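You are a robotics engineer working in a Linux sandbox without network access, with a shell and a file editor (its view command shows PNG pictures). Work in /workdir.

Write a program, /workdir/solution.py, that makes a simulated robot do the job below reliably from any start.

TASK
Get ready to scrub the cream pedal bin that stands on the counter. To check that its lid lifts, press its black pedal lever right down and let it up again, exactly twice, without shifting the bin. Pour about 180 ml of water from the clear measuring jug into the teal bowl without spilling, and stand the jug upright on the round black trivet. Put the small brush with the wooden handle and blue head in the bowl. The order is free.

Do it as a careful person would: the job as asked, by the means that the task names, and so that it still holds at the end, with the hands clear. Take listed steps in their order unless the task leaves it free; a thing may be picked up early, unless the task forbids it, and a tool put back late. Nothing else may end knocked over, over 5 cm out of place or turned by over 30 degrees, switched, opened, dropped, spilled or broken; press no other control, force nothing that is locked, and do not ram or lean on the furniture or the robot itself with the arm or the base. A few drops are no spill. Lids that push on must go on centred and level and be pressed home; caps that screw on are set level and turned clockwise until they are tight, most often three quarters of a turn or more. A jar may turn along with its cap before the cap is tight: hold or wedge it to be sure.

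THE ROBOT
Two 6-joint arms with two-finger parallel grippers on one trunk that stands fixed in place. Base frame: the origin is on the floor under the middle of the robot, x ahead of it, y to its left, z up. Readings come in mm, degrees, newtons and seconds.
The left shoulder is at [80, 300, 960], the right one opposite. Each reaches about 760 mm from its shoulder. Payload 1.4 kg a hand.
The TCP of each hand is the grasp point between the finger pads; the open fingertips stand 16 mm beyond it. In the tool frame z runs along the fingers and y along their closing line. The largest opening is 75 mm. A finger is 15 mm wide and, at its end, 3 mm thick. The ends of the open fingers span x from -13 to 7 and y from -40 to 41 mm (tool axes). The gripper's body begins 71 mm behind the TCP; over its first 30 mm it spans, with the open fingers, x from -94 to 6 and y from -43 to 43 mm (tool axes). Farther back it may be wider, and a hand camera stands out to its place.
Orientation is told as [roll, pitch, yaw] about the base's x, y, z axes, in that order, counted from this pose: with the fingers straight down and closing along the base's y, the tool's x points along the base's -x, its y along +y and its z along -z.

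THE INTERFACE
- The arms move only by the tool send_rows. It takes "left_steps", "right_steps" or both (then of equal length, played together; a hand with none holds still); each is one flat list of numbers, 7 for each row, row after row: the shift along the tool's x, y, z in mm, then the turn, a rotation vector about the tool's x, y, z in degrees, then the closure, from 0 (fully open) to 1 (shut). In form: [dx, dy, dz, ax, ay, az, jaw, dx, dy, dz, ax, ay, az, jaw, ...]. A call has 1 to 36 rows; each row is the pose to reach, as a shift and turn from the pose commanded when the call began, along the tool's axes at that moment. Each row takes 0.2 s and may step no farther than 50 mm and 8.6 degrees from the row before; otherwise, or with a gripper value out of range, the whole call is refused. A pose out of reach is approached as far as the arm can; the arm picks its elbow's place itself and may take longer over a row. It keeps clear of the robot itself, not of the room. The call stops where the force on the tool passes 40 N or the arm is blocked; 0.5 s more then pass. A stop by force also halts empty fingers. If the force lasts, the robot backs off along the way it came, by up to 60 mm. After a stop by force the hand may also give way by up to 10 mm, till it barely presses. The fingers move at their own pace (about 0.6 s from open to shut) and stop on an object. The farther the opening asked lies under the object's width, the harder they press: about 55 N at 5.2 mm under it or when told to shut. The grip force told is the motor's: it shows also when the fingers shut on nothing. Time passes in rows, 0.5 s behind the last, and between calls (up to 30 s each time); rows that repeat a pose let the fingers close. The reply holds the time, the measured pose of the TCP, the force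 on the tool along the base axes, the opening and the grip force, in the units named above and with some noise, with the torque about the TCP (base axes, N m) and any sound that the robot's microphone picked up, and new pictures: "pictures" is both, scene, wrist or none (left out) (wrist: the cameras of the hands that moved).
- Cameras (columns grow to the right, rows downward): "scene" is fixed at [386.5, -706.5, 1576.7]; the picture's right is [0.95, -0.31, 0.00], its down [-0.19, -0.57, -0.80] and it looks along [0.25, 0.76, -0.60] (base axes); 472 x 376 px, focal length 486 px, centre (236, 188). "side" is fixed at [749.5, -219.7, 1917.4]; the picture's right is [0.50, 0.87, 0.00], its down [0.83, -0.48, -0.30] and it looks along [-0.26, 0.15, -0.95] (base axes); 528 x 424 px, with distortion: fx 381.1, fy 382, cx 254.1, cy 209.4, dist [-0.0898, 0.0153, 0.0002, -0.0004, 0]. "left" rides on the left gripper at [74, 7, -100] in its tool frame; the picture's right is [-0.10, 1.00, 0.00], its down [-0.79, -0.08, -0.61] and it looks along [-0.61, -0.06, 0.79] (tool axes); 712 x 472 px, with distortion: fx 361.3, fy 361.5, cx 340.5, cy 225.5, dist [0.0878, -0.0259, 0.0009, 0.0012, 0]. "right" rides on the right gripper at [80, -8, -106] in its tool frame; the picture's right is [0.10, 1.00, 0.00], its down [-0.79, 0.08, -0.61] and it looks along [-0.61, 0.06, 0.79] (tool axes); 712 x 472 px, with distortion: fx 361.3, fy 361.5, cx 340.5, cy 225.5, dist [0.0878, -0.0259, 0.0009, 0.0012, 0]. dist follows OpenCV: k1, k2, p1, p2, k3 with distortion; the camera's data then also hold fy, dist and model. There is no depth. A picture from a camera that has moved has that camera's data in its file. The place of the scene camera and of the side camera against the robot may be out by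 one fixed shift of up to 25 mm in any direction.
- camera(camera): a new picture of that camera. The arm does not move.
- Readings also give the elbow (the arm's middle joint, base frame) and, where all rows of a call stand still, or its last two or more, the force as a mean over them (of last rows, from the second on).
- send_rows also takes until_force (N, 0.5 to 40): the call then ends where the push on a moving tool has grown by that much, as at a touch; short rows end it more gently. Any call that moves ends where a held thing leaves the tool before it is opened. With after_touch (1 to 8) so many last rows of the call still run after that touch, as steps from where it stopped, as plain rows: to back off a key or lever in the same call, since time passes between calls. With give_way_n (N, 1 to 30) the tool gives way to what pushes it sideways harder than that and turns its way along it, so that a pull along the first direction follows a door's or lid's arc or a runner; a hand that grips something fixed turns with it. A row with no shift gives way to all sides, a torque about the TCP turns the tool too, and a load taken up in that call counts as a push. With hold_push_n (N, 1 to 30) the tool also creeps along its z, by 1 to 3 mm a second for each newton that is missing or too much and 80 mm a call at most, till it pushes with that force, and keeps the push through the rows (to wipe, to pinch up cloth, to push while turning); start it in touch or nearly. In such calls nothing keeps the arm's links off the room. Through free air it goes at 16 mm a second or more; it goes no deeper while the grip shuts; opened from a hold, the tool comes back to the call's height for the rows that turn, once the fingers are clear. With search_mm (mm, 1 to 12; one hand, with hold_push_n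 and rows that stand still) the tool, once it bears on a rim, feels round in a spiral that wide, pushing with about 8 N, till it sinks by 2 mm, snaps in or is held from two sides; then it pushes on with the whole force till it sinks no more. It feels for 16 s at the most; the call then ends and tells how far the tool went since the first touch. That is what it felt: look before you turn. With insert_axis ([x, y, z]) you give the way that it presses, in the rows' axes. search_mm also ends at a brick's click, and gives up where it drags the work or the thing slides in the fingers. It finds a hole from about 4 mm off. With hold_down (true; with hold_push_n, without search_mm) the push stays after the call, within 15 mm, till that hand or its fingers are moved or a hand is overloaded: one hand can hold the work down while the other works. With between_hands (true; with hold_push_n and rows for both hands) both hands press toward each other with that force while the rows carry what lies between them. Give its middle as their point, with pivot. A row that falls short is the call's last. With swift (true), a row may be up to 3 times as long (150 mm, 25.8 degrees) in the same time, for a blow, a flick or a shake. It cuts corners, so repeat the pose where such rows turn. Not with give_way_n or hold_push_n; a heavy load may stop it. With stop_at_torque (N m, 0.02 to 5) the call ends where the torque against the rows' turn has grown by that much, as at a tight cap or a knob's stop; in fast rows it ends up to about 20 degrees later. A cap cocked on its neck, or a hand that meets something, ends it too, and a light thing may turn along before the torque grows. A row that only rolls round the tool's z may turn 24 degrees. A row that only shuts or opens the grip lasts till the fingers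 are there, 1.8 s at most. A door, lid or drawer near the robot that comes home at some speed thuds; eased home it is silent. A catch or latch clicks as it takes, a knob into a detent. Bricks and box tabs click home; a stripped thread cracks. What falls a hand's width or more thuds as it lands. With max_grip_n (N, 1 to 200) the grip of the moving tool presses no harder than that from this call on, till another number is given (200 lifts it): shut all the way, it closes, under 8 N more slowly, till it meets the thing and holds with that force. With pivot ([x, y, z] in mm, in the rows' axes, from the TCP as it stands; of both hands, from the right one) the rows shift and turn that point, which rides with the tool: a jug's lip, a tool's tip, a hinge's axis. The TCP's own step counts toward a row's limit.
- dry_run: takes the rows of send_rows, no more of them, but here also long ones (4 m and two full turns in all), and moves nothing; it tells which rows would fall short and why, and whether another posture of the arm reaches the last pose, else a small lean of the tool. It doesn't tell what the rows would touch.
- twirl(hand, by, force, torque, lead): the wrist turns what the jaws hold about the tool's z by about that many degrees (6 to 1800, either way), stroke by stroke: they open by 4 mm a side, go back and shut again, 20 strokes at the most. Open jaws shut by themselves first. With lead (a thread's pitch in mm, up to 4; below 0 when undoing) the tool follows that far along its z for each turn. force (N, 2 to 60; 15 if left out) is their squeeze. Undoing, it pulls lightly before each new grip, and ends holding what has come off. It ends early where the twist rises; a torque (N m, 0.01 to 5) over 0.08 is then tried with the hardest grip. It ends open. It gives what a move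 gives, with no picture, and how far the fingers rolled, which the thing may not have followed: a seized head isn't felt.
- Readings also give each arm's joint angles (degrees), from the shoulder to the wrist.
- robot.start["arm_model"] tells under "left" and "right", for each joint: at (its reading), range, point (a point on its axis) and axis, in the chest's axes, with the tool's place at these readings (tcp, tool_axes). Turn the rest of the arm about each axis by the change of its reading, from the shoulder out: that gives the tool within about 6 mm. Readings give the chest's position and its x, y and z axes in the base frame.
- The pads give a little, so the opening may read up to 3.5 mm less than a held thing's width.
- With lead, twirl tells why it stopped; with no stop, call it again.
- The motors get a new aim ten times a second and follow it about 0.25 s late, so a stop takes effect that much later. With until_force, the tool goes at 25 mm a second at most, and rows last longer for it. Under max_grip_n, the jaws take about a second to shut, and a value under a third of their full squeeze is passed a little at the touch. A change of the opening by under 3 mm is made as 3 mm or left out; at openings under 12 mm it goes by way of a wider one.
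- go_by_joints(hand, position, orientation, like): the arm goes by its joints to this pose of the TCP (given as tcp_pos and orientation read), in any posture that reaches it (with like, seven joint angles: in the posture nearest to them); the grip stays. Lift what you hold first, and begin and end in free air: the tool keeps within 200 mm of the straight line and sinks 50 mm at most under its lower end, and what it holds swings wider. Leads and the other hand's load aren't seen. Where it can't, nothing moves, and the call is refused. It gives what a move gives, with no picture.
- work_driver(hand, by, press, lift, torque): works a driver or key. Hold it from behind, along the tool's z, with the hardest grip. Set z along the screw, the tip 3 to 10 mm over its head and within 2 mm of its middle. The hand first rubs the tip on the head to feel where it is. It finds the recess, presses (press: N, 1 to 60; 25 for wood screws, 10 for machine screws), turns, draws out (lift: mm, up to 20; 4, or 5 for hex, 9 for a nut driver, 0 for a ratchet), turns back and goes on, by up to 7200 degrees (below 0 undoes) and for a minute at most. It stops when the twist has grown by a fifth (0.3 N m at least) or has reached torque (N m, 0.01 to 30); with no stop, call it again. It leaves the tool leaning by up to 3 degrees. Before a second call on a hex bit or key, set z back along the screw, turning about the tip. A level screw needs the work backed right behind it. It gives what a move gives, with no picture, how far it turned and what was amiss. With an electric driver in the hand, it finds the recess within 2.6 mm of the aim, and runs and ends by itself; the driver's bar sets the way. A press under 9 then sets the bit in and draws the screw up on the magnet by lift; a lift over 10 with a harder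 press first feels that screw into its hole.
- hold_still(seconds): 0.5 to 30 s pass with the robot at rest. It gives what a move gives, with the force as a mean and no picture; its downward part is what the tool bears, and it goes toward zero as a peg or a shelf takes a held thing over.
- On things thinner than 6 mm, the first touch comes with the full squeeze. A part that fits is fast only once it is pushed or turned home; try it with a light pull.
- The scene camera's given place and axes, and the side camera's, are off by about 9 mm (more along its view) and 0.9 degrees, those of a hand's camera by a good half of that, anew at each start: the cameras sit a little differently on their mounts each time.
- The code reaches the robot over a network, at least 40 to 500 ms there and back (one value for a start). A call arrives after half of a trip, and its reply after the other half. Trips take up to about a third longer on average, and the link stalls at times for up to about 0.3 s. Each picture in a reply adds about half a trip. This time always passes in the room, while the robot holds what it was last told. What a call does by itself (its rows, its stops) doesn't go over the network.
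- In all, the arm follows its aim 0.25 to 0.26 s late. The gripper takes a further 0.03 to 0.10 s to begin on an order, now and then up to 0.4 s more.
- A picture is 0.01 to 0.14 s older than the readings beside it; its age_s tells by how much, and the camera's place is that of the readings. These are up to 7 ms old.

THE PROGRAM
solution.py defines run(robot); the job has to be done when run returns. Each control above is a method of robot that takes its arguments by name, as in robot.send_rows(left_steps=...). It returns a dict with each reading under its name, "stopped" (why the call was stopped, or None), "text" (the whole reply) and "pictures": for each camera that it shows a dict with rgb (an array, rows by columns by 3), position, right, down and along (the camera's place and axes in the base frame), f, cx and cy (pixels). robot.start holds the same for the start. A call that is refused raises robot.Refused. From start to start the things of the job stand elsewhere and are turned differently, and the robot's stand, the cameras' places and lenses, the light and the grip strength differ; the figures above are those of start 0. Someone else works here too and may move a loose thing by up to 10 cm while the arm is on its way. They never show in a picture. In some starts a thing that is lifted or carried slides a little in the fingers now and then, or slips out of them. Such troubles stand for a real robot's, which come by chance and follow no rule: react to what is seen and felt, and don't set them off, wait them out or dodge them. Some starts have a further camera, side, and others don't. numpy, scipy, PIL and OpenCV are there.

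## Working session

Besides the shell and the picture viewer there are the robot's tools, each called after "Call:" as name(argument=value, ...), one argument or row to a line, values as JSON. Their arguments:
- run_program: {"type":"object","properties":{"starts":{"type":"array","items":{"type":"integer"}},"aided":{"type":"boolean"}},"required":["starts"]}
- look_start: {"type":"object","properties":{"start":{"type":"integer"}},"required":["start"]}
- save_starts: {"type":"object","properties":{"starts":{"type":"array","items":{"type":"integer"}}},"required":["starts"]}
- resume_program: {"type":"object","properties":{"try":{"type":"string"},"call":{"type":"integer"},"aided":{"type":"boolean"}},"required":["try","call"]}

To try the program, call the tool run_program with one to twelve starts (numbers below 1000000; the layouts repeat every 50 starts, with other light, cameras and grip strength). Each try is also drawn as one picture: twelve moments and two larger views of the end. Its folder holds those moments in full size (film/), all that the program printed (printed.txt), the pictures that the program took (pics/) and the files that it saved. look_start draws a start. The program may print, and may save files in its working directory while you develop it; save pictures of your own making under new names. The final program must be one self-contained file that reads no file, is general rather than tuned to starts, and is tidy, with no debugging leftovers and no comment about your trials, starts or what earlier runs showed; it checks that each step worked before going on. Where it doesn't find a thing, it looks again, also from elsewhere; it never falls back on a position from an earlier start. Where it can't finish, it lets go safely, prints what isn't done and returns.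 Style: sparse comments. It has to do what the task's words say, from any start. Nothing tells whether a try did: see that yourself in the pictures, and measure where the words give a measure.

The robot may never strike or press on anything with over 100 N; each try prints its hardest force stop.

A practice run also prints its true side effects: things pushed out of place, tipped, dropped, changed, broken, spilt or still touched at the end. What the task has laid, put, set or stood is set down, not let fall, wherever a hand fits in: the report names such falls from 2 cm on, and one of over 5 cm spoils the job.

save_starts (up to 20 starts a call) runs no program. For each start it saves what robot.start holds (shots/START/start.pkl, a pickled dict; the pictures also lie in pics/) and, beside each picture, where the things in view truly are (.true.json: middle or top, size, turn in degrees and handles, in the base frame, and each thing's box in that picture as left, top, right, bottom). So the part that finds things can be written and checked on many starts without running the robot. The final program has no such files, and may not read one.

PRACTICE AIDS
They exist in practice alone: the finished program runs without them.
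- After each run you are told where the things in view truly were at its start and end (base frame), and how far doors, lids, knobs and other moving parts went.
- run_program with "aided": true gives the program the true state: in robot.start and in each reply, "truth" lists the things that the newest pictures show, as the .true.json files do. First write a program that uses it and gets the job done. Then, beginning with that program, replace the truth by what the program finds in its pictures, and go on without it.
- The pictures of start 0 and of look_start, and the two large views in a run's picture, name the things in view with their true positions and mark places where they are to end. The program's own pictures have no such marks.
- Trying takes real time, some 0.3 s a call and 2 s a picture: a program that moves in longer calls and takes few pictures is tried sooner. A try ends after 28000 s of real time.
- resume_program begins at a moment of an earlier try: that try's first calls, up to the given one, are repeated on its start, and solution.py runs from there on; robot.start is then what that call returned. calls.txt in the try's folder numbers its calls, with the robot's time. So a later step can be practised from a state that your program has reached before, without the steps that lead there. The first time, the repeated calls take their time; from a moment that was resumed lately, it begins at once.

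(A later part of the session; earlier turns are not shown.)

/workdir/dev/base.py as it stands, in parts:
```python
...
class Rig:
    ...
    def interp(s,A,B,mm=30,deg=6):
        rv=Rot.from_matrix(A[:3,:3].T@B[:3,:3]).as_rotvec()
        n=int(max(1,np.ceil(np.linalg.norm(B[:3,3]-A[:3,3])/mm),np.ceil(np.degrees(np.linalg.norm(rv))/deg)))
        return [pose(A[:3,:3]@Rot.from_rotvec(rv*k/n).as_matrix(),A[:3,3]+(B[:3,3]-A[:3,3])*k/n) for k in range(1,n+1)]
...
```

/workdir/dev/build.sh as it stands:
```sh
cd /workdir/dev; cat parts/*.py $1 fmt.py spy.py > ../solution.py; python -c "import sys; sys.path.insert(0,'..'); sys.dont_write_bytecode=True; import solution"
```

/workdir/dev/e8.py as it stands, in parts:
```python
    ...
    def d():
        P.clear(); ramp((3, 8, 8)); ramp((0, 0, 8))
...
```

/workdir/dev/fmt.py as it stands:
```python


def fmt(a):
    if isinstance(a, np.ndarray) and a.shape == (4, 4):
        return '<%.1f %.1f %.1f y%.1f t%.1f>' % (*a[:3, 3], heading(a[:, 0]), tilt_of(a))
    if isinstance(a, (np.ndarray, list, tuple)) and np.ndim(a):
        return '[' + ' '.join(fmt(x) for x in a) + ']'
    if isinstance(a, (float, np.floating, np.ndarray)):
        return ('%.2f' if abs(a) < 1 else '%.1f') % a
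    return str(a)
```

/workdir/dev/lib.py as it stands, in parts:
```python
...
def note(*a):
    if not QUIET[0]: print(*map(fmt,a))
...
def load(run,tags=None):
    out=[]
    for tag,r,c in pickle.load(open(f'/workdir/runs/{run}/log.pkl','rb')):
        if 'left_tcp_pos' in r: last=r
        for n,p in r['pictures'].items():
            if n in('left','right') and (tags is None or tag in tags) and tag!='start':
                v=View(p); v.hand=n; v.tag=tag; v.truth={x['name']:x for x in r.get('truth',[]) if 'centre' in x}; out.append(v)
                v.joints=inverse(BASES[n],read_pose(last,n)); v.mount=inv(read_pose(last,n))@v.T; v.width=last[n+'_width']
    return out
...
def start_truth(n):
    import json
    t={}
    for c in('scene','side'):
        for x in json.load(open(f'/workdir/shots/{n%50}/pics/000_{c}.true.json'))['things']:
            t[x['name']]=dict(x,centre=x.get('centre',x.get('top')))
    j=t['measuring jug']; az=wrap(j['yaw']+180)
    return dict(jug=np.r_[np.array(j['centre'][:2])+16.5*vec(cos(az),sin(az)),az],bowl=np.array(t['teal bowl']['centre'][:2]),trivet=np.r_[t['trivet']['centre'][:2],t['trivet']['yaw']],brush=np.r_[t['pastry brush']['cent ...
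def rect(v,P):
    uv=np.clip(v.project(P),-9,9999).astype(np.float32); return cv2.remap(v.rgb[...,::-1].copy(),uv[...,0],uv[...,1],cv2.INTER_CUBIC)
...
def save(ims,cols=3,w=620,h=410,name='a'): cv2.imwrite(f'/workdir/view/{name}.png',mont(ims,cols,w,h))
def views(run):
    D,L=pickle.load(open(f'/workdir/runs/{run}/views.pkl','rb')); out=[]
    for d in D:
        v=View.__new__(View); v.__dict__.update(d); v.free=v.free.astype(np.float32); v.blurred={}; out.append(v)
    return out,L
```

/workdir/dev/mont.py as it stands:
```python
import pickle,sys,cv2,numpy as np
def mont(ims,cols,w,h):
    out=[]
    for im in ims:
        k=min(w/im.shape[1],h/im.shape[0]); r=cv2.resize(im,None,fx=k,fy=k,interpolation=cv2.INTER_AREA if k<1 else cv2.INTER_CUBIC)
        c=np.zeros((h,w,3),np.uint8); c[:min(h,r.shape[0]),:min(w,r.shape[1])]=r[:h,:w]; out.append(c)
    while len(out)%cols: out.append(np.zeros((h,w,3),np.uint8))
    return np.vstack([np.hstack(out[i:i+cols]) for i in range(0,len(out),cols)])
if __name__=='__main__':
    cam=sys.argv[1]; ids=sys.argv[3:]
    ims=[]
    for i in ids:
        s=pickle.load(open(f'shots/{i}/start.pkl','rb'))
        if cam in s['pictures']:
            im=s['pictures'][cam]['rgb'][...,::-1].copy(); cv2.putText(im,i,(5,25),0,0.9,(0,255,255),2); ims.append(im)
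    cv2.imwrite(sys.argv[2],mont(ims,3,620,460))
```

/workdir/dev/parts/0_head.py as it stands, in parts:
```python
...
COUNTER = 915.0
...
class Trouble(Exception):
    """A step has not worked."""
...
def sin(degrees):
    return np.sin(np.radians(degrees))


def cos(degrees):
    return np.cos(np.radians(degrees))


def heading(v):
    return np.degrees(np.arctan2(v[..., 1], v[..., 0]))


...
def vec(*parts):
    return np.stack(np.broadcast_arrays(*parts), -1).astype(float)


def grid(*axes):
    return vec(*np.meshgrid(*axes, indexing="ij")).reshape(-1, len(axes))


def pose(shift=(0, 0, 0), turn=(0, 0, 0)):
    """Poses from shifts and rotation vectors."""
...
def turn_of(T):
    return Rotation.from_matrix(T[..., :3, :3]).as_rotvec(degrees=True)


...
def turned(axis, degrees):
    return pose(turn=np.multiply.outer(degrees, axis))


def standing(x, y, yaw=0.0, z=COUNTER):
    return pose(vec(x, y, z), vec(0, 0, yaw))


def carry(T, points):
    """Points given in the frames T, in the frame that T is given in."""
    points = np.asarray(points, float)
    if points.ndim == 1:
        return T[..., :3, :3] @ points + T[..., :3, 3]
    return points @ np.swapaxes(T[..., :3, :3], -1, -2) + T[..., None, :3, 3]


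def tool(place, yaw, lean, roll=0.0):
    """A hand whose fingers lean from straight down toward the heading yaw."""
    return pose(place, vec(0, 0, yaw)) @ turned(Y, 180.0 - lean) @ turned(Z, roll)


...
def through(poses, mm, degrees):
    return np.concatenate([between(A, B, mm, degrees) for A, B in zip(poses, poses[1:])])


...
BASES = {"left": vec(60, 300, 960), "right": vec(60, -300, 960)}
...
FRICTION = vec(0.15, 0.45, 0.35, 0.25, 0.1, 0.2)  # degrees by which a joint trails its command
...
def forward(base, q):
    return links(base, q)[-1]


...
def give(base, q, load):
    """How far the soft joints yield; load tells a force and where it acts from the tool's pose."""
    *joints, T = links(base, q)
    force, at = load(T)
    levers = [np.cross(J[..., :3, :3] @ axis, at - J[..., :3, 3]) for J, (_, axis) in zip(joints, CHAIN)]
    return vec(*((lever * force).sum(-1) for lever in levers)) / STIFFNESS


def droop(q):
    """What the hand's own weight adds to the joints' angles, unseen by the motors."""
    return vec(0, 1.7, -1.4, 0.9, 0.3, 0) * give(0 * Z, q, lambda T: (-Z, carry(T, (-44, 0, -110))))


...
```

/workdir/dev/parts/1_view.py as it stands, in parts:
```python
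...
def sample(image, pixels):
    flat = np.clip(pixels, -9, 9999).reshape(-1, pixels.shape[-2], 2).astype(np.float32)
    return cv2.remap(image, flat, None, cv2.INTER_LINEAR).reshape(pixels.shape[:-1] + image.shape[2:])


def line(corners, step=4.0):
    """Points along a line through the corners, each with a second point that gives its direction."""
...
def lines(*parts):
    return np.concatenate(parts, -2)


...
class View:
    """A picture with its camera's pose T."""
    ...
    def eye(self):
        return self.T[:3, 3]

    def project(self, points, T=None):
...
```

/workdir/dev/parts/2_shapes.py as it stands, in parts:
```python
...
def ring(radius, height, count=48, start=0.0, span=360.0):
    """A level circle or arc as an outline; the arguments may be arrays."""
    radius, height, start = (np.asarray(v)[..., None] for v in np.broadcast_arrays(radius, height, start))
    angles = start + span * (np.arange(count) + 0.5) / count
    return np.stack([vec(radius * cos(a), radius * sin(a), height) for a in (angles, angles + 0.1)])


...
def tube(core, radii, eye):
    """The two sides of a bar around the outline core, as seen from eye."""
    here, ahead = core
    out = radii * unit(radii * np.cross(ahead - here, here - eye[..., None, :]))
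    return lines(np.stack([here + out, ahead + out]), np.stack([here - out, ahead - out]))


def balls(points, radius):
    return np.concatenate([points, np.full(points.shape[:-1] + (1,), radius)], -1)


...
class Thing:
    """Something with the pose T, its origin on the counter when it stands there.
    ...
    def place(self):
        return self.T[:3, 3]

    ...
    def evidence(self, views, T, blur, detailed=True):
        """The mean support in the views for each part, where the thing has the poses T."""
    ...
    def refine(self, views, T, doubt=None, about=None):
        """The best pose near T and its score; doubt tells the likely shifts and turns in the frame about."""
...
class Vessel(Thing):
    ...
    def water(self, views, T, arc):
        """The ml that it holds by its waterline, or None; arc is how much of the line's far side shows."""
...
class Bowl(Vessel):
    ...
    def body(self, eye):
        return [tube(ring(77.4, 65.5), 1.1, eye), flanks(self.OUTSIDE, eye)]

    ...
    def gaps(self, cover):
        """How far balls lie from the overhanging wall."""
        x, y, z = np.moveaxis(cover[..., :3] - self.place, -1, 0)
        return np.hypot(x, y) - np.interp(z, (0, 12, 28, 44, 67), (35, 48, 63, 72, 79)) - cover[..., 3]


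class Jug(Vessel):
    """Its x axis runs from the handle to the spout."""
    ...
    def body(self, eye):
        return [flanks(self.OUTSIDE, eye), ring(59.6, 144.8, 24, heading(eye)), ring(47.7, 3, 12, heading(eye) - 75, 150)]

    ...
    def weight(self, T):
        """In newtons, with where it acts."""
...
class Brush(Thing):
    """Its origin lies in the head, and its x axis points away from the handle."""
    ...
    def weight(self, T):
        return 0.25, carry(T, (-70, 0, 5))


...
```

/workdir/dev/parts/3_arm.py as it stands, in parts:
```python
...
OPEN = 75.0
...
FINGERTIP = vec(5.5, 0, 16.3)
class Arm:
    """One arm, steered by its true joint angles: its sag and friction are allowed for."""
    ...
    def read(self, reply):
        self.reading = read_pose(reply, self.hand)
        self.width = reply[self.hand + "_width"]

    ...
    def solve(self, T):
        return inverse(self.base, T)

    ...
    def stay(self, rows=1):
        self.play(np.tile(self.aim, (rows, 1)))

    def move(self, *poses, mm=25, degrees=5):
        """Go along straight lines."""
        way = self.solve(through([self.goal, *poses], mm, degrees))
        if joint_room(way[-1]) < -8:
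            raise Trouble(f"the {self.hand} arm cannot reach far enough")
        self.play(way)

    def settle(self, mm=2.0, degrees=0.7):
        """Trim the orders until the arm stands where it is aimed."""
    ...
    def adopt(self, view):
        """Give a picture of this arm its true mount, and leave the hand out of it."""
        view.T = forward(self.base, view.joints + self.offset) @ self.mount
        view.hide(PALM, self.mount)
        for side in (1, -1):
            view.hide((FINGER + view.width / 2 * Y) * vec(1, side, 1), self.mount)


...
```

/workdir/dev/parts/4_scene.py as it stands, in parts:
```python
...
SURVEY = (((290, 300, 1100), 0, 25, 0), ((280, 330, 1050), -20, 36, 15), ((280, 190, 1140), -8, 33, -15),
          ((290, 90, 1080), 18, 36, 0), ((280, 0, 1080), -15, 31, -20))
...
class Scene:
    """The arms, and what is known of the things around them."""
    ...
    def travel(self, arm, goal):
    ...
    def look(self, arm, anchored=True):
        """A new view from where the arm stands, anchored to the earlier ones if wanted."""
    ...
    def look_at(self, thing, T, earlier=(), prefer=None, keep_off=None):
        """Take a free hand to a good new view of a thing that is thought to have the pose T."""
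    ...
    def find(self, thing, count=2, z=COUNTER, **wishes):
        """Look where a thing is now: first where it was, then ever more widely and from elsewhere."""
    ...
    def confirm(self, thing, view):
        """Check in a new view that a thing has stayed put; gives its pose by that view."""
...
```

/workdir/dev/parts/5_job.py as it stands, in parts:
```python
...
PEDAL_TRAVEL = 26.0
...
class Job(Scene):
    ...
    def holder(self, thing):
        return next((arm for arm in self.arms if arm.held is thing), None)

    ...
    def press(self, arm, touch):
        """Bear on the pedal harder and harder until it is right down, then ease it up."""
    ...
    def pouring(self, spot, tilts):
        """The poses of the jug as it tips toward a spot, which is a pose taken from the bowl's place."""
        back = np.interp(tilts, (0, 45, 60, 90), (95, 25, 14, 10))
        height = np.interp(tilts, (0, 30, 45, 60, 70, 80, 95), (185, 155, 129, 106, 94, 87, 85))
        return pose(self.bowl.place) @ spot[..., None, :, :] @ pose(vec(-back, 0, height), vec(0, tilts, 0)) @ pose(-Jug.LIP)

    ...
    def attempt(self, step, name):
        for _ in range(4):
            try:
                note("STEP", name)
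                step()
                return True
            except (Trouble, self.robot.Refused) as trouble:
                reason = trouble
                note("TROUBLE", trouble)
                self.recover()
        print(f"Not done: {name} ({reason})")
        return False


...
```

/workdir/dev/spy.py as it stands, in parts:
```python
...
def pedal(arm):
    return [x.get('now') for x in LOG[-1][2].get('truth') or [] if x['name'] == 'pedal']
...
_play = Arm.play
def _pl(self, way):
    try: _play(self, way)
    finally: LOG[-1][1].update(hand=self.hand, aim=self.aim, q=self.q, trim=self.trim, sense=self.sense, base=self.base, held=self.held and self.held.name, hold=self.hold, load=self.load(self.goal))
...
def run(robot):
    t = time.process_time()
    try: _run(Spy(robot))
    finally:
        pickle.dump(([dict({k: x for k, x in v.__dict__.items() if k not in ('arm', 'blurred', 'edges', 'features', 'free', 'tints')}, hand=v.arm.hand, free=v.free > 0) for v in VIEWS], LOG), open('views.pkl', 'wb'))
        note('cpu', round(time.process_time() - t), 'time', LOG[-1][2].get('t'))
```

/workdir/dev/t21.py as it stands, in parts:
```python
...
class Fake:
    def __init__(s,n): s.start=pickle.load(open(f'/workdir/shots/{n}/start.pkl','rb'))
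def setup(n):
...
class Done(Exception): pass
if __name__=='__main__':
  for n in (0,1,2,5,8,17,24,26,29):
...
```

View /workdir/view/a.png

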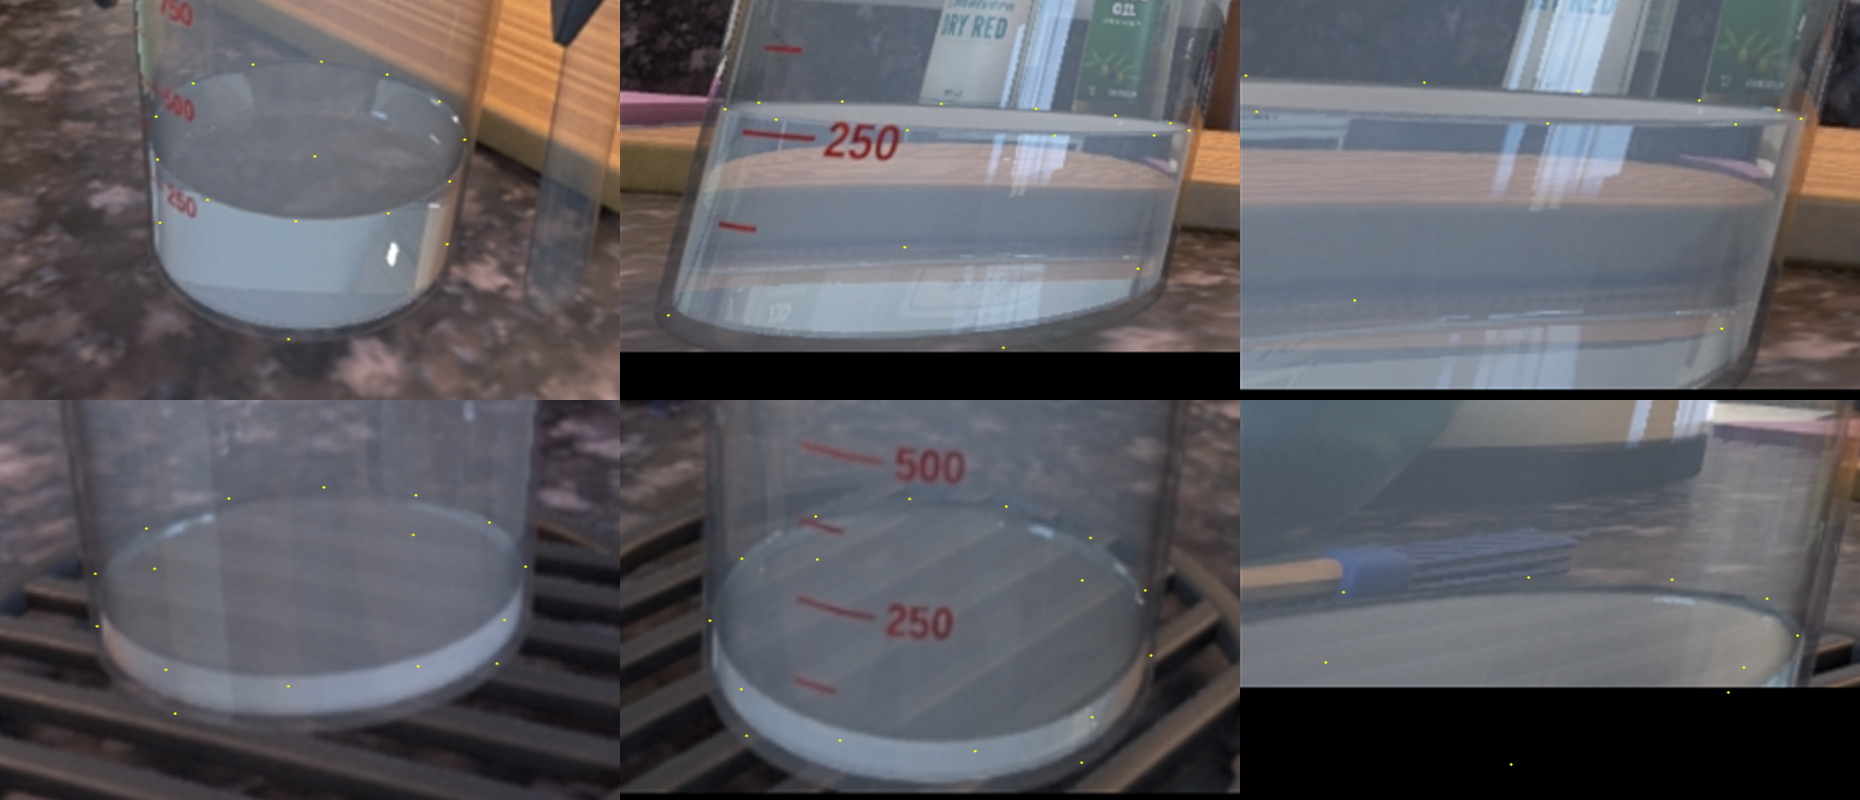

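```bash
cd /workdir/dev; cat > t26.py <<'E'
from lib import *
V,L=views('010_start2'); j=Jug(); T,s=j.refine([V[k] for k in (39,40,41,42)],standing(630.3,-157.3,87,914.5))
T2,s=j.refine([V[k] for k in (67,68,69)],standing(445,-271.4,129,933.5)); note(T,T2)
A,H=np.meshgrid(np.arange(60,170,.2),np.arange(140,10,-.2)); R=48+H/12; P=vec(R*cos(A),R*sin(A),H); ims=[]
for k,TT in((39,T),(41,T),(69,T2)):
    im=rect(V[k],carry(TT,P))
    for a in range(60,170,10):
        for h in range(20,141,10): cv2.circle(im,((a-60)*5,(140-h)*5),2 if a%50==0 and h%50==0 else 1,(0,255,255),-1)
    ims.append(im); t=sample(V[k].tints,V[k].project(carry(TT,P))); m=t[...,0]-abs(t[...,1]); note(t[m>np.percentile(m,98.5)].mean(0))
save(ims,3,440,520)
E
python t26.py
```

```text
<629.9 -157.3 914.4 y87.7 t0.0> <445.2 -271.5 933.7 y129.0 t0.0>
[0.33 -0.08 -0.64]
[0.34 0.00 -0.66]
[0.31 0.04 -0.74]
```

View /workdir/view/a.png

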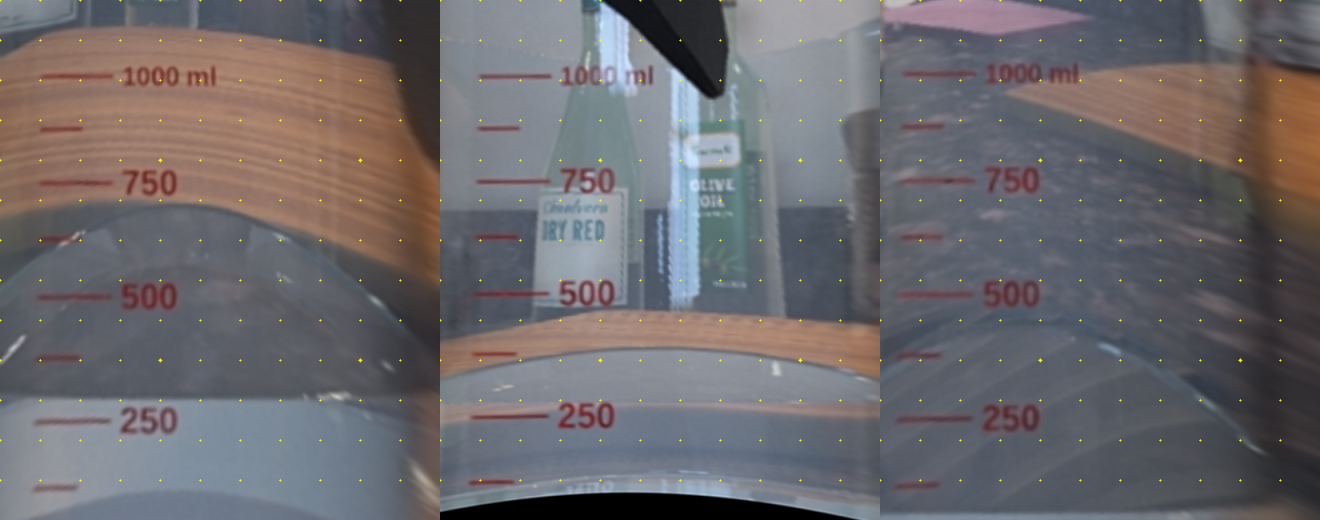

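```bash
cd /workdir/dev; cat > ed.py <<'E'
class F:
    def __init__(s,n):
        import glob; s.p=glob.glob(f'/workdir/dev/parts/{n}_*.py')[0]; s.s=open(s.p).read()
    def r(s,a,b):
        assert s.s.count(a)==1,(s.s.count(a),a); s.s=s.s.replace(a,b); open(s.p,'w').write(s.s); return s
    def span(s,a,b,new):
        assert s.s.count(a)==1,(s.s.count(a),a); i=s.s.index(a); j=s.s.index(b,i+1) if b else len(s.s); s.s=s.s[:i]+new+s.s[j:]; open(s.p,'w').write(s.s); return s
E
python - <<'E'
from ed import F
f=F(2)
f.span("    SIDES = lines(","    def body(",'''    CORE = line([(x, side * y, 5.5) for side in (1, -1) for x, y in
                 [(-40, 6), (-75, 3.4), (-105, 2.8), (-140, 3.1), (-168, 4), (-171.7, 3), (-174.7, 1)][::side]], 5)
    HOLE_AND_NECK = lines(ring(3.9, 10.1, 10) - 168.8 * X, line(vec(-30.5, (-10, -4, 4, 10), (9.7, 10.5, 10.5, 9.7)), 2))

''')
f.r("        return [self.SIDES, self.ENDS]","        return [np.split(tube(self.CORE, 4.9, eye), 2, -2)[1], self.HOLE_AND_NECK]")
f.r("doubt = vec(2, 2, 0.5, 0, 0.2, 1.2)","doubt = vec(2, 2, 0.2, 0, 0, 1.2)")
f.r("    widths, slack = (5, 14), vec(1.5, 0.5, 1.5, 1, 1.5, 1.5)\n","    widths = (5, 14)\n")
f.r("    widths, slack = (11, 27), vec(1.5, 0.5, 1.5, 0.7, 1.5, 0.7)\n","    widths = (11, 23)\n")
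f.r("        fits = []\n","        fits = [] if self.T is None else [self.refine(views, self.T)]\n")

f=F(3)
f.r("self.opening, self.push, self.rest = OPEN, 0.0, COUNTER","self.opening, self.rest = OPEN, COUNTER")
f.span("    def load(self, T):","    def stay(",'''    def orders(self, q, push=0.0):
        """The joint angles to ask for in order to stand at q, with the held thing or pushing down."""
        def load(T):
            if not self.held:
                return np.multiply.outer(push, Z), carry(T, FINGERTIP)
            newtons, at = self.held.weight(T @ self.hold)
            aloft = np.clip(((T @ self.hold)[..., 2:3, 3] - self.rest) / 8, 0, 1)
            return -newtons * aloft * Z, at

        return q - self.offset - droop(q) - give(self.base, q, load)

    def play(self, way, push=0.0):
        """Go through these joint angles, a row each."""
        leads = []
        for q in way:
            self.sense = np.clip(self.sense + (q - self.aim) / 0.4, -1, 1)
            self.trim = self.trim * np.exp(-abs(q - self.aim).max() / 25)
            self.aim = q
            leads.append(self.trim + FRICTION * self.sense)
        poses = list(forward(BASES[self.hand], self.orders(way, push) + leads))
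        poses = through([self.sent] + poses + poses[-1:], 48, 8.3)
        for part in np.array_split(poses, -(-len(poses) // 36)):
            steps = inv(self.sent) @ part
            rows = np.c_[steps[:, :3, 3], turn_of(steps), np.full(len(part), 1 - self.opening / OPEN)]
            reply = self.robot.send_rows(**{self.hand + "_steps": rows.ravel().tolist()})
            self.read(reply)
            self.sent = part[-1]
            if reply["stopped"]:
                self.resume()
                raise Trouble(reply["stopped"])
        if self.held and self.width < self.held.widths[0]:
            raise Trouble(f"the {self.held.name} slipped from the fingers")

    def resume(self):
        """A stop leaves the ordered pose unknown, so order one outright."""
        self.sent, self.aim, self.trim = self.reading, self.q, np.zeros(6)
        if self.held and self.width >= self.held.widths[0]:
            self.sent = forward(BASES[self.hand], self.orders(self.q))
        angles = Rotation.from_matrix((self.sent @ turned(Y, 180.0))[:3, :3]).as_euler("xyz", degrees=True)
        try:
            self.read(self.robot.go_by_joints(hand=self.hand, position=self.sent[:3, 3].tolist(), orientation=angles.tolist()))
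        except self.robot.Refused as e:
            note("REFUSED", e)
            self.sent = self.reading

''')

f=F(4)
f.r("14 if arm.held else 25","18 if arm.held else 25")
f.r('''            if not len(able):
                continue
''','''            if keep_off is not None and len(able):
                able = able[gaps(arm.balls(q[able], OPEN), keep_off).min(1) > 36]
            if not len(able):
                continue
''')
f.r('''            if keep_off is not None:
                total -= 0.25 * (gaps(arm.balls(q[able]), keep_off).min(1) < 45)
''','')
f.r(" + 0.3 * (arm is prefer)","").r("earlier=(), prefer=None, keep_off=None","earlier=(), keep_off=None")
f.r("moved = norm(carry(T, thing.marks) - carry(around, thing.marks), axis=1).min() > 25","moved = norm((T - around)[:3, 3]) > 25")
f.r("count=2, z=COUNTER, **wishes","count=2, z=COUNTER").r("views, **wishes","views")
f.r("def confirm(self, thing, view):","def confirm(self, thing, view, within=18):").r("shift < 14","shift < within")

f=F(5)
f.r('''            self.confirm(thing, view)
            thing.views = thing.views[-2:] + [view]
            thing.T = thing.refine(thing.views, thing.T)[0]
''','''            seen = self.confirm(thing, view)
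            agrees = norm(carry(seen, thing.marks) - carry(thing.T, thing.marks), axis=1).max() < 6
            thing.views = thing.views[-2:] + [view] if agrees else [view]
            thing.T = thing.refine(thing.views, seen)[0]
''')
f.r('''        arm.move(thing.T @ stations[-1], mm=6)
        arm.settle()
        self.confirm(thing, self.look(arm, False))
''','''        arm.move(pose(4 * Z) @ thing.T @ stations[-1], mm=6)
        arm.settle()
        thing.T = self.confirm(thing, self.look(arm, False), 9)
        arm.move(thing.T @ stations[-1], mm=1.5)
''')
f.r('''        arm.held, arm.hold, arm.rest = thing, inv(arm.goal) @ thing.T, thing.place[2]
''','''        miss = inv(arm.T) @ thing.T @ stations[-1]
        arm.hold = pose(miss[:3, 3] * (1 - Y), turn_of(miss) * Y) @ inv(stations[-1])
        arm.held, arm.rest = thing, (arm.goal @ arm.hold)[2, 3]
''')
f.r("thing.slack, arm.T","vec(1.5, 0.3, 1.5, 0.3, 1.5, 0.5), arm.T")
f.r('''        slid = score > 0.8 * thing.enough and (norm(change[:3, 3]) > 2 or norm(turn_of(change)) > 1)
        if slid:
            arm.hold = change @ arm.hold
''','''        shift, turn = change[:3, 3] * (1 - Y), turn_of(change) * Y
        slid = score > 0.8 * thing.enough and (norm(shift) > 3 or norm(turn) > 1.5)
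        if slid:
            arm.hold = pose(shift, turn) @ arm.hold
''')
f.r('''        self.travel(arm, arm.solve(T @ inv(arm.hold)))
''','''        arm.settle(4, 2)
        self.travel(arm, arm.solve(T @ inv(arm.hold)))
''')
f.span("    def press(","    def pouring(",'''    def press(self, arm, touch):
        """Bear the pedal right down, harder if need be, then ease it up."""
        now = np.zeros(2)

        def bear(*stages):
            """Go through stages of (depth, newtons, rows) in one call; tell the depth reached."""
            nonlocal now
            rows = []
            for *stage, count in stages:
                rows, now = rows + list(np.linspace(now, stage, count + 1)[1:]), stage
            depths, newtons = np.transpose(rows)
            arm.play(arm.solve(pose(vec(0, 0, -depths)) @ touch), newtons)
            note("bear", now, carry(arm.T, FINGERTIP) - carry(touch, FINGERTIP), pedal(arm))
            return (carry(touch, FINGERTIP) - carry(arm.T, FINGERTIP))[2]

        arm.move(pose(8 * Z) @ touch, mm=6)
        arm.settle()
        top = depth = bear((0, 0, 3), (1, 4, 4))
        if abs(top) > 9:
            raise Trouble("the pedal is not where it was seen")
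        bottom = top + PEDAL_TRAVEL
        self.presses += 1
        for newtons in (21, 25, 29):
            depth = bear((depth + 3, 13, 5), (bottom + 6, newtons, 15), (bottom + 6, newtons, 4), (bottom, 4, 8))
            if depth > bottom - 1:
                break
        bear((bottom - 2, 0, 3), (top, 0, 24), (top - 12, 0, 4))
        if depth < bottom - 6:
            self.presses -= 1
            raise Trouble("the pedal did not go down")

''')
f.r("self.find(bowl)\n        arm = self.holder(jug)","self.find(bowl, 1)\n        arm = self.holder(jug)")
f.r("self.find(trivet)","self.find(trivet, 1)")
f.r('''        self.confirm(brush, self.look(arm))
''','''        if not self.brush_in_bowl():
            raise Trouble("the brush has not stayed in the bowl")
''')
f.r('''    def lay_brush(self):
''','''    def brush_in_bowl(self):
        brush, views = self.brush, []
        for _ in range(2):
            views.append(self.look_at(brush, brush.T, views))
        turn, out, aside = grid(np.arange(-24, 25, 4), np.arange(32, 66, 4), np.arange(-15, 16, 5)).T
        height = np.interp(out, Bowl.RADII, Bowl.HEIGHTS) + 5
        trials = (standing(*self.bowl.place[:2], heading(brush.T[:, 0]) + turn)
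                  @ pose(vec(out, aside, height), vec(0, heading(vec(out + 77, 67 - height)), 0)) @ pose(-Brush.TIP))
        T, score = brush.refine(views, trials[brush.evidence(views, trials, 3.0).mean(1).argmax()], vec(2, 2, 2, 2, 1, 1))
        note("in bowl", "brush", T, score, brush.evidence(views, T, 0.7), carry(T, Brush.TIP) - self.bowl.place)
        brush.T = T
        return score > brush.enough and norm(brush.place - self.bowl.place - 30 * Z) < 55

    def lay_brush(self):
''')
f.r("        self.find(bowl)\n","        self.find(bowl)\n        note('final level', bowl.water(bowl.views, bowl.T, 200))\n")
E
sh build.sh; cat > n.sh <<'E'
# n.sh run [extra grep -v patterns]
r=$1; shift; p=""; for x in relocate route look_at survey calibrate approach "$@"; do p="$p -e $x"; done
grep -v $p /workdir/runs/$r/notes.txt | cut -c1-175
E
```

```text
(no output)
```

Call:
run_program(
  starts=[0,8],
  aided=true,
)

```text
start 0: the program crashed; ended at 3 s after 1 calls; force stops 0; side effects: none; picture: runs/013_start0/film.png
truly, at the start (base frame, mm): pedal middle [570.0, 200.0, 954.0], turned to -0.0 degrees (shut 0.0, open 6.0); measuring jug middle [743.0, -224.0, 987.0], turned -96.0 degrees; teal bowl middle [630.0, -20.0, 949.0], turned -90.0 degrees; trivet top [560.0, -240.0, 933.0], turned -90.0 degrees; pastry brush middle [550.0, -98.0, 921.0], turned 0.0 degrees; trivet middle [560.0, -240.0, 924.0], turned -90.0 degrees; pedal bin middle [720.0, 200.0, 1087.0], turned -90.0 degrees; mushroom gills middle [571.0, -574.0, 940.0], turned -90.0 degrees; mushroom gills middle [563.0, -584.0, 940.0], turned -90.0 degrees; mushroom gills middle [590.0, -571.0, 940.0], turned -90.0 degrees; mushroom gills middle [562.0, -606.0, 940.0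], turned -90.0 degrees; mushroom gills middle [609.0, -574.0, 940.0], turned -90.0 degrees; back right burner knob middle [574.0, 670.0, 848.0], turned to 0.0 degrees (shut 0.0, open 190.0); top kitchen unit drawer middle [788.0, 194.0, 790.0], slid to 0.0 (shut 0.0, open 635.0); portobello mushroom middle [590.0, -600.0, 933.0], turned -90.0 degrees; mushroom gills middle [566.0, -622.0, 940.0], turned -90.0 degrees
truly, at the end (base frame, mm): pedal middle [570.0, 200.0, 954.0], turned to -0.0 degrees (shut 0.0, open 6.0); measuring jug middle [743.0, -224.0, 987.0], turned -96.0 degrees; teal bowl middle [630.0, -20.0, 949.0], turned -90.0 degrees; trivet top [560.0, -240.0, 933.0], turned -90.0 degrees; pastry brush middle [550.0, -98.0, 921.0], turned 0.0 degrees; trivet middle [560.0, -240.0, 924.0], turned -90.0 degrees; mushroom gills middle [571.0, -574.0, 940.0], turned -90.0 degrees; mushroom gills middle [563.0, -584.0, 940.0], turned -90.0 degrees; mushroom gills middle [590.0, -571.0, 940.0], turned -90.0 degrees; mushroom gills middle [562.0, -606.0, 940.0], turned -90.0 degrees; mushroom gills middle [609.0, -574.0, 940.0], turned -90.0 degrees; portobello mushroom middle [590.0, -600.0, 933.0], turned -90.0 degrees; mushroom gills middle [566.0, -622.0, 940.0], turned -90.0 degrees; mushroom stem middle [590.0, -600.0, 951.0], turned -90.0 degrees; left pot cupboard door middle [517.0, -334.0, 518.0], turned to 0.0 degrees (shut 0.0, open 108.0); mushroom gills middle [617.0, -584.0, 940.0], turned -90.0 degrees
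truly, parts that move: pedal turns from 0 (shut) to 6 (open) degrees: -0 at the start, -0 to -0 on the way, -0 at the end; back right burner knob turns from 0 (shut) to 190 (open) degrees: 0 at the start, 0 to 0 on the way, 0 at the end; top kitchen unit drawer slides from 0 (shut) to 635 (open) mm: 0 at the start, 0 to 0 on the way, 0 at the end; left pot cupboard door turns from 0 (shut) to 108 (open) degrees: 0 at the start, 0 to 0 on the way, 0 at the end
Traceback (most recent call last):
  File "solution.py", line 1456, in run
    try: _run(Spy(robot))
         ~~~~^^^^^^^^^^^^
  File "solution.py", line 1399, in run
    if job.attempt(job.survey, "any of the job"):
       ~~~~~~~~~~~^^^^^^^^^^^^^^^^^^^^^^^^^^^^^^
  File "solution.py", line 1387, in attempt
    step()
    ~~~~^^
  File "solution.py", line 1005, in survey
    arm.move(pose((-10, 0, max(0, COUNTER + 55 - arm.T[2, 3]))) @ arm.T, poses[0])
    ~~~~~~~~^^^^^^^^^^^^^^^^^^^^^^^^^^^^^^^^^^^^^^^^^^^^^^^^^^^^^^^^^^^^^^^^^^^^^^
  File "solution.py", line 761, in move
    self.play(way)
    ~~~~~~~~~^^^^^
  File "solution.py", line 1442, in _pl
    finally: LOG[-1][1].update(hand=self.hand, aim=self.aim, q=self.q, trim=self.trim, sense=self.sense, base=self.base, held=self.held and self.held.name, hold=self.hold, load=self.load(self.goal))
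                                                                                                                                                                                 ^^^^^^^^^
AttributeError: 'Arm' object has no attribute 'load'

start 8: the program crashed; ended at 3 s after 1 calls; force stops 0; side effects: none; picture: runs/013_start8/film.png
truly, at the start (base frame, mm): pedal middle [470.0, 250.0, 954.0], turned to -0.0 degrees (shut 0.0, open 6.0); measuring jug middle [617.0, -169.0, 987.0], turned 89.0 degrees; teal bowl middle [530.0, 30.0, 949.0], turned -90.0 degrees; trivet top [439.0, -214.0, 933.0], turned 83.0 degrees; pastry brush middle [450.0, -48.0, 921.0], turned 0.0 degrees; trivet middle [439.0, -214.0, 924.0], turned 83.0 degrees; mushroom gills middle [463.0, -534.0, 940.0], turned -90.0 degrees; mushroom gills middle [471.0, -524.0, 940.0], turned -90.0 degrees; mushroom gills middle [462.0, -556.0, 940.0], turned -90.0 degrees; mushroom gills middle [490.0, -521.0, 940.0], turned -90.0 degrees; mushroom gills middle [466.0, -572.0, 940.0], turned -90.0 degrees; mushroom gills middle [509.0, -524.0, 940.0], turned -90.0 degrees; portobello mushroom middle [490.0, -550.0, 933.0], turned -90.0 degrees; mushroom stem middle [490.0, -550.0, 951.0], turned -90.0 degrees; mushroom gills middle [517.0, -534.0, 940.0], turned -90.0 degrees; mushroom gills middle [518.0, -556.0, 940.0], turned -90.0 degrees
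truly, at the end (base frame, mm): pedal middle [470.0, 250.0, 954.0], turned to -0.0 degrees (shut 0.0, open 6.0); measuring jug middle [617.0, -169.0, 987.0], turned 89.0 degrees; teal bowl middle [530.0, 30.0, 949.0], turned -90.0 degrees; trivet top [439.0, -214.0, 933.0], turned 83.0 degrees; pastry brush middle [450.0, -48.0, 921.0], turned 0.0 degrees; trivet middle [439.0, -214.0, 924.0], turned 83.0 degrees; mushroom gills middle [463.0, -534.0, 940.0], turned -90.0 degrees; mushroom gills middle [471.0, -524.0, 940.0], turned -90.0 degrees; mushroom gills middle [462.0, -556.0, 940.0], turned -90.0 degrees; mushroom gills middle [490.0, -521.0, 940.0], turned -90.0 degrees; mushroom gills middle [466.0, -572.0, 940.0], turned -90.0 degrees; mushroom gills middle [509.0, -524.0, 940.0], turned -90.0 degrees; portobello mushroom middle [490.0, -550.0, 933.0], turned -90.0 degrees; mushroom stem middle [490.0, -550.0, 951.0], turned -90.0 degrees; mushroom gills middle [517.0, -534.0, 940.0], turned -90.0 degrees; mushroom gills middle [518.0, -556.0, 940.0], turned -90.0 degrees
truly, parts that move: pedal turns from 0 (shut) to 6 (open) degrees: -0 at the start, -0 to -0 on the way, -0 at the end
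Traceback (most recent call last):
  File "solution.py", line 1456, in run
    try: _run(Spy(robot))
         ~~~~^^^^^^^^^^^^
  File "solution.py", line 1399, in run
    if job.attempt(job.survey, "any of the job"):
       ~~~~~~~~~~~^^^^^^^^^^^^^^^^^^^^^^^^^^^^^^
  File "solution.py", line 1387, in attempt
    step()
    ~~~~^^
  File "solution.py", line 1005, in survey
    arm.move(pose((-10, 0, max(0, COUNTER + 55 - arm.T[2, 3]))) @ arm.T, poses[0])
    ~~~~~~~~^^^^^^^^^^^^^^^^^^^^^^^^^^^^^^^^^^^^^^^^^^^^^^^^^^^^^^^^^^^^^^^^^^^^^^
  File "solution.py", line 761, in move
    self.play(way)
    ~~~~~~~~~^^^^^
  File "solution.py", line 1442, in _pl
    finally: LOG[-1][1].update(hand=self.hand, aim=self.aim, q=self.q, trim=self.trim, sense=self.sense, base=self.base, held=self.held and self.held.name, hold=self.hold, load=self.load(self.goal))
                                                                                                                                                                                 ^^^^^^^^^
AttributeError: 'Arm' object has no attribute 'load'
```

```bash
cd /workdir; sh dev/n.sh 013_start0 'confirm.b[io]'
```

```text
0/-1 STEP any of the job 
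1/-1 cpu 0 time 3.0 
```

```bash
cd /workdir/dev; sed -i 's/def _pl(self, way):/def _pl(self, way, push=0.0):/; s/try: _play(self, way)/try: _play(self, way, push)/; s/, load=self.load(self.goal))/)/' spy.py
cat > mock.py <<'E'
from lib import *
import traceback
W={}; TRACE=[]
class MockRobot:
    class Refused(Exception): pass
    def __init__(s,n): s.start=pickle.load(open(f'/workdir/shots/{n}/start.pkl','rb'))
    def send_rows(s,**k):
        (n,rows),=k.items(); r=np.array(rows).reshape(-1,7); assert len(r)<=36 and 0<=r[0,6]<=1
        P=np.r_[np.eye(4)[None],pose(r[:,:3],r[:,3:6])]; D=inv(P[:-1])@P[1:]; assert norm(D[:,:3,3],axis=1).max()<50 and norm(turn_of(D),axis=1).max()<8.6
        W['rows']+=len(r); return dict(stopped=None,mock=1)
_read=Arm.read
def read(self,reply):
    if 'mock' not in reply: return _read(self,reply)
    m=self.aim-self.offset; self.reading=forward(BASES[self.hand],m-droop(m)); self.width=self.opening
    if self.opening==0 and W.get('taking'): self.width=W['taking'].widths[0]+4
Arm.read=read
_take=Job.take
def take(self,arm,thing,*a): W['taking']=thing; _take(self,arm,thing,*a)
Job.take=take
_put=Job.put
def put(self,arm,T): W[arm.held.name]=T; _put(self,arm,T)
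Job.put=put
def look(self,arm,anchored=True):
    v=View.__new__(View); v.T=arm.T@arm.mount; return v
Scene.look=look
Thing.search=lambda s,*a,**k:(W[s.name],.4)
Thing.refine=lambda s,v,T,*a,**k:((T if a else W[s.name]),.4)
Thing.evidence=lambda s,v,T,*a,**k:-norm((T-W[s.name])[...,:3,3],axis=-1)[...,None]*np.ones(2)
Jug.water=lambda s,*a:250.
def bw(s,*a): return W['levels'].pop(0) if W['levels'] else 180.
Bowl.water=bw
def survey(self):
    for arm in self.arms:
        p,yaw,lean,roll=SURVEY[0]; arm.move(pose((-10,0,max(0,COUNTER+55-arm.T[2,3])))@arm.T,tool(p*vec(1,arm.side,1),yaw,lean,roll))
        v=View(self.robot.start['pictures'][arm.hand]); v.joints,v.width=arm.joints,75; arm.adopt(v); arm.blank=v
    for t in self.things: t.T=W[t.name]
Scene.survey=survey
def note(*a): TRACE.append(' '.join(map(fmt,a)))
def pedal(a): return ''
def world(n,seed):
    t=start_truth(n); W.clear(); W.update(rows=0,levels=[110.,160.,179.],jug=standing(*t['jug']),bowl=standing(*t['bowl']),trivet=standing(*t['trivet']),bin=standing(*t['bin']),brush=standing(*t['brush'])@pose(74*X))
    if not seed: return ''
    r=np.random.default_rng(seed*100+n); C=dict(jug=Jug,bowl=Bowl,trivet=Trivet,brush=Brush,bin=Bin); name=['jug','bowl','trivet','brush'][seed%4]
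    sol=lambda k,T:np.array([(*carry(T,(x,y,0))[:2],rad) for x,y,rad,h in C[k].solids])
    oth=np.concatenate([sol(k,W[k]) for k in C if k!=name])
    for i in range(999):
        a=r.uniform(0,360); d=r.uniform(40,100)*vec(cos(a),sin(a),0); T=pose(d)@W[name]; s=sol(name,T)
        if (cdist(s[:,:2],oth[:,:2])-s[:,2:]-oth[:,2]).min()>0 and (s[:,0]-s[:,2]).min()>t['bowl'][0]-(200 if name=='brush' else 180) and (s[:,0]+s[:,2]).max()<t['bowl'][0]+185: W[name]=T; return f'{name}{d[:2].round()}'
    return 'none'
if __name__=='__main__':
  for seed in eval(sys.argv[2]):
    for n in eval(sys.argv[1]):
        try: w=world(n,seed)
        except KeyError: continue
        TRACE.clear(); t=time.time(); out=[]; _print=print; print=lambda *a:out.append(a[0])
        try: run(MockRobot(n))
        except Exception: out.append(traceback.format_exc()[-600:])
        print=_print
        tr=[l for l in TRACE if l.startswith('TROUBLE')]; shown=min([float(l.split()[3]) for l in TRACE if l.startswith('look_at')]); rt=max(int(l.split()[2]) for l in TRACE if l.startswith('route'))
        if out or tr or len(sys.argv)>3: print(n,seed,w,'%.0fs'%(time.time()-t),W['rows'],'shown',shown,'route',rt,sorted(set(tr)),[o for o in out if 'Not done' not in o])
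        if sys.argv[-1]=='v': print('\n'.join(TRACE))
E
python mock.py '(0,2,5,8,17,24,26,27)' '(0,)' a; sh build.sh
```

```text
STEP any of the job
STEP pressing the pedal twice
look_at bin left 1.0 0.00 28.0 1.1 17.0
route left 0 [139.6 144.9]
look_at bin right 1.0 60.0 21.0 1.1 17.0
route right 0 [139.6 59.1]
find bin <720.0 200.0 915.0 y0.0 t0.0> 0.40 [-0.00 -0.00]
route left 0 [59.1 63.6]
confirm bin <720.0 200.0 915.0 y0.0 t0.0> 0.40 0.00 [-0.00 -0.00]
approach bin <720.0 200.0 915.0 y0.0 t0.0>
confirm bin <720.0 200.0 915.0 y0.0 t0.0> 0.40 0.00 [-0.00 -0.00]
approach bin <720.0 200.0 915.0 y0.0 t0.0>Traceback (most recent call last):
  File "/workdir/dev/mock.py", line 59, in <module>
    tr=[l for l in TRACE if l.startswith('TROUBLE')]; shown=min([float(l.split()[3]) for l in TRACE if l.startswith('look_at')]); rt=max(int(l.split()[2]) for l in TRACE if l.startswith('route'))
                                                            ~~~^^^^^^^^^^^^^^^^^^^^^^^^^^^^^^^^^^^^^^^^^^^^^^^^^^^^^^^^^^^^^^^^^
ValueError: min() iterable argument is empty
```

```bash
cd /workdir/dev; sed -i 's/^from lib import \*/exec(open("\/workdir\/dev\/lib.py").read())/' mock.py; python mock.py '(0,2,5,8,17,24,26,27)' '(0,)' a
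```

```text
0 0  4s 968 shown 0.57 route 0 ['TROUBLE the brush is out of reach', 'TROUBLE the left arm cannot reach far enough'] []
2 0  3s 1067 shown 0.5 route 3 ['TROUBLE the left arm cannot reach far enough'] []
5 0  3s 1030 shown 0.43 route 167 [] []
8 0  3s 1174 shown 0.57 route 126 ['TROUBLE the left arm cannot reach far enough'] []
17 0  2s 1062 shown 0.64 route 9 ['TROUBLE the left arm cannot reach far enough'] []
24 0  2s 1053 shown 0.57 route 23 ['TROUBLE the left arm cannot reach far enough'] []
26 0  2s 1049 shown 0.5 route 2 ['TROUBLE the left arm cannot reach far enough'] []
27 0  3s 1103 shown 0.5 route 128 ['TROUBLE the left arm cannot reach far enough'] []
```

```bash
cd /workdir/dev; python mock.py '(0,)' '(0,)' v | grep -v -e confirm -e approach -e hold -e bear | cut -c1-120 | sed -n '/STEP pour/,$p' | head -60;  python mock.py '(5,8,27)' '(0,)' v | grep -B3 -E 'route [a-z]+ [0-9]{2,}' | cut -c1-120
```

```text
STEP pouring 180 ml into the bowl
look_at bowl right 1.0 40.0 28.0 1.1 17.0
route right 0 [80.4 85.2]
find bowl <630.0 -20.0 915.0 y0.0 t0.0> 0.40 [-0.00 -0.00]
look_at jug right 1.0 40.0 14.0 1.1 17.0
route right 0 [85.2 95.0]
look_at jug right 1.0 0.00 21.0 1.4 -6.0
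route right 0 [95.0 107.2]
find jug <744.7 -207.6 915.0 y84.0 t0.0> 0.40 [-0.00 -0.00]
take_jug [-119.1 -26.0 -127.7 20.7]
route right 0 [107.2 50.7]
gripped 9 <-96.0 9.0 81.0 y90.0 t112.0>
pour <-0.0 -0.0 0.0 y110.0 t0.0> 21.4
look_at bowl left 1.0 -60.0 21.0 1.4 17.0
route left 0 [63.0 32.4]
route right 0 [39.0 21.4]
look_at bowl left 1.0 -50.0 28.0 1.7 17.0
route left 0 [7.1 65.6]
tilt 71.8 <689.0 -182.3 1030.8 y110.0 t71.8> <689.1 -182.3 1030.8 y110.0 t71.8>
poured 110.0 140.0 0.57
tilt 75.7 <688.2 -179.9 1039.0 y110.0 t75.7> <688.2 -179.9 1039.0 y110.0 t75.7>
poured 160.0 90.0 0.16
tilt 77.6 <687.7 -178.6 1042.9 y110.0 t77.6> <687.7 -178.5 1042.9 y110.0 t77.6>
poured 179.0 71.0 0.26
STEP standing the jug on the trivet
look_at trivet left 1.0 -70.0 21.0 1.1 17.0
route left 0 [65.6 54.7]
find trivet <560.0 -240.0 915.0 y-90.0 t0.0> 0.40 [-0.00 -0.00]
stand <0.0 0.0 933.0 y100.0 t0.0> 49.7
route right 0 [21.4 24.0]
look_at trivet left 0.57 -60.0 21.0 1.1 17.0
route left 0 [54.7 74.9]
put jug <560.0 -240.0 933.0 y100.0 t0.0> <560.0 -240.0 931.0 y100.0 t0.0>
look_at jug right 1.0 -10.0 21.0 1.1 -6.0
route right 0 [66.2 52.2]
look_at jug left 1.0 -60.0 14.0 1.4 6.0
route left 0 [35.3 62.7]
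find jug <560.0 -240.0 933.0 y100.0 t0.0> 0.40 [-0.00 -0.00]
left in jug 250.0 71.0
STEP putting the brush in the bowl
look_at bowl left 1.0 -30.0 28.0 1.1 17.0
route left 0 [62.7 62.2]
look_at bowl right 1.0 30.0 21.0 1.4 17.0
route right 0 [62.9 33.9]
find bowl <630.0 -20.0 915.0 y0.0 t0.0> 0.40 [-0.00 -0.00]
final level 180.0
look_at brush right 1.0 20.0 35.0 1.1 17.0
route right 0 [33.9 33.0]
look_at brush right 1.0 40.0 35.0 1.7 17.0
route right 0 [33.0 103.0]
find brush <624.0 -98.0 915.0 y0.0 t0.0> 0.40 [-0.00 -0.00]
take_brush left 25.8 [-135.0 0.00 55.0]
route left 0 [62.2 33.8]
gripped 15 <-145.2 0.0 13.9 y180.0 t125.0>
lift 14.0
lay -30 25.8
route left 0 [25.6 29.0]
put brush <648.6 -30.8 947.9 y-30.0 t19.3> <648.6 -30.7 945.9 y-30.0 t19.3>
TROUBLE the left arm cannot reach far enough
STEP putting the brush in the bowl
look_at bowl left 1.0 -60.0 14.0 1.7 17.0
route left 0 [63.0 86.4]
confirm bowl <630.0 30.0 915.0 y0.0 t0.0> 0.40 0.00 [-0.00 -0.00]
route right 55 [39.0 33.6]
--
poured 179.0 71.0 0.26
STEP standing the jug on the trivet
look_at trivet left 1.0 -40.0 21.0 2.1 17.0
route left 167 [32.6 38.4]
find trivet <560.0 -190.0 915.0 y-90.0 t0.0> 0.40 [-0.00 -0.00]
stand <0.0 0.0 933.0 y-30.0 t0.0> 49.7
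route right 65 [34.2 24.0]
--
route left 0 [63.0 52.7]
find jug <616.7 -185.5 915.0 y-91.0 t0.0> 0.40 [-0.00 -0.00]
take_jug [-11.4 -124.8 32.4 -128.8]
route left 126 [25.2 136.6]
--
look_at bowl left 1.0 -50.0 28.0 1.7 17.0
route left 0 [136.6 61.3]
confirm bowl <530.0 30.0 915.0 y0.0 t0.0> 0.40 0.00 [-0.00 -0.00]
route right 99 [34.6 28.5]
--
find bowl <480.0 -20.0 915.0 y0.0 t0.0> 0.40 [-0.00 -0.00]
final level 180.0
look_at brush right 1.0 30.0 42.0 1.4 6.0
route right 14 [41.6 38.5]
--
route right 0 [38.5 49.3]
find brush <474.0 -98.0 915.0 y0.0 t0.0> 0.40 [-0.00 -0.00]
take_brush left 22.3 [-135.0 0.00 35.0]
route right 29 [49.3 136.6]
--
route left 0 [67.4 37.9]
in bowl brush <501.1 -27.7 948.1 y-20.0 t18.8> 0.40 [-0.94 -0.94] [45.1 -16.4 24.3]
STEP clearing the hands
route left 128 [37.9 136.6]
```

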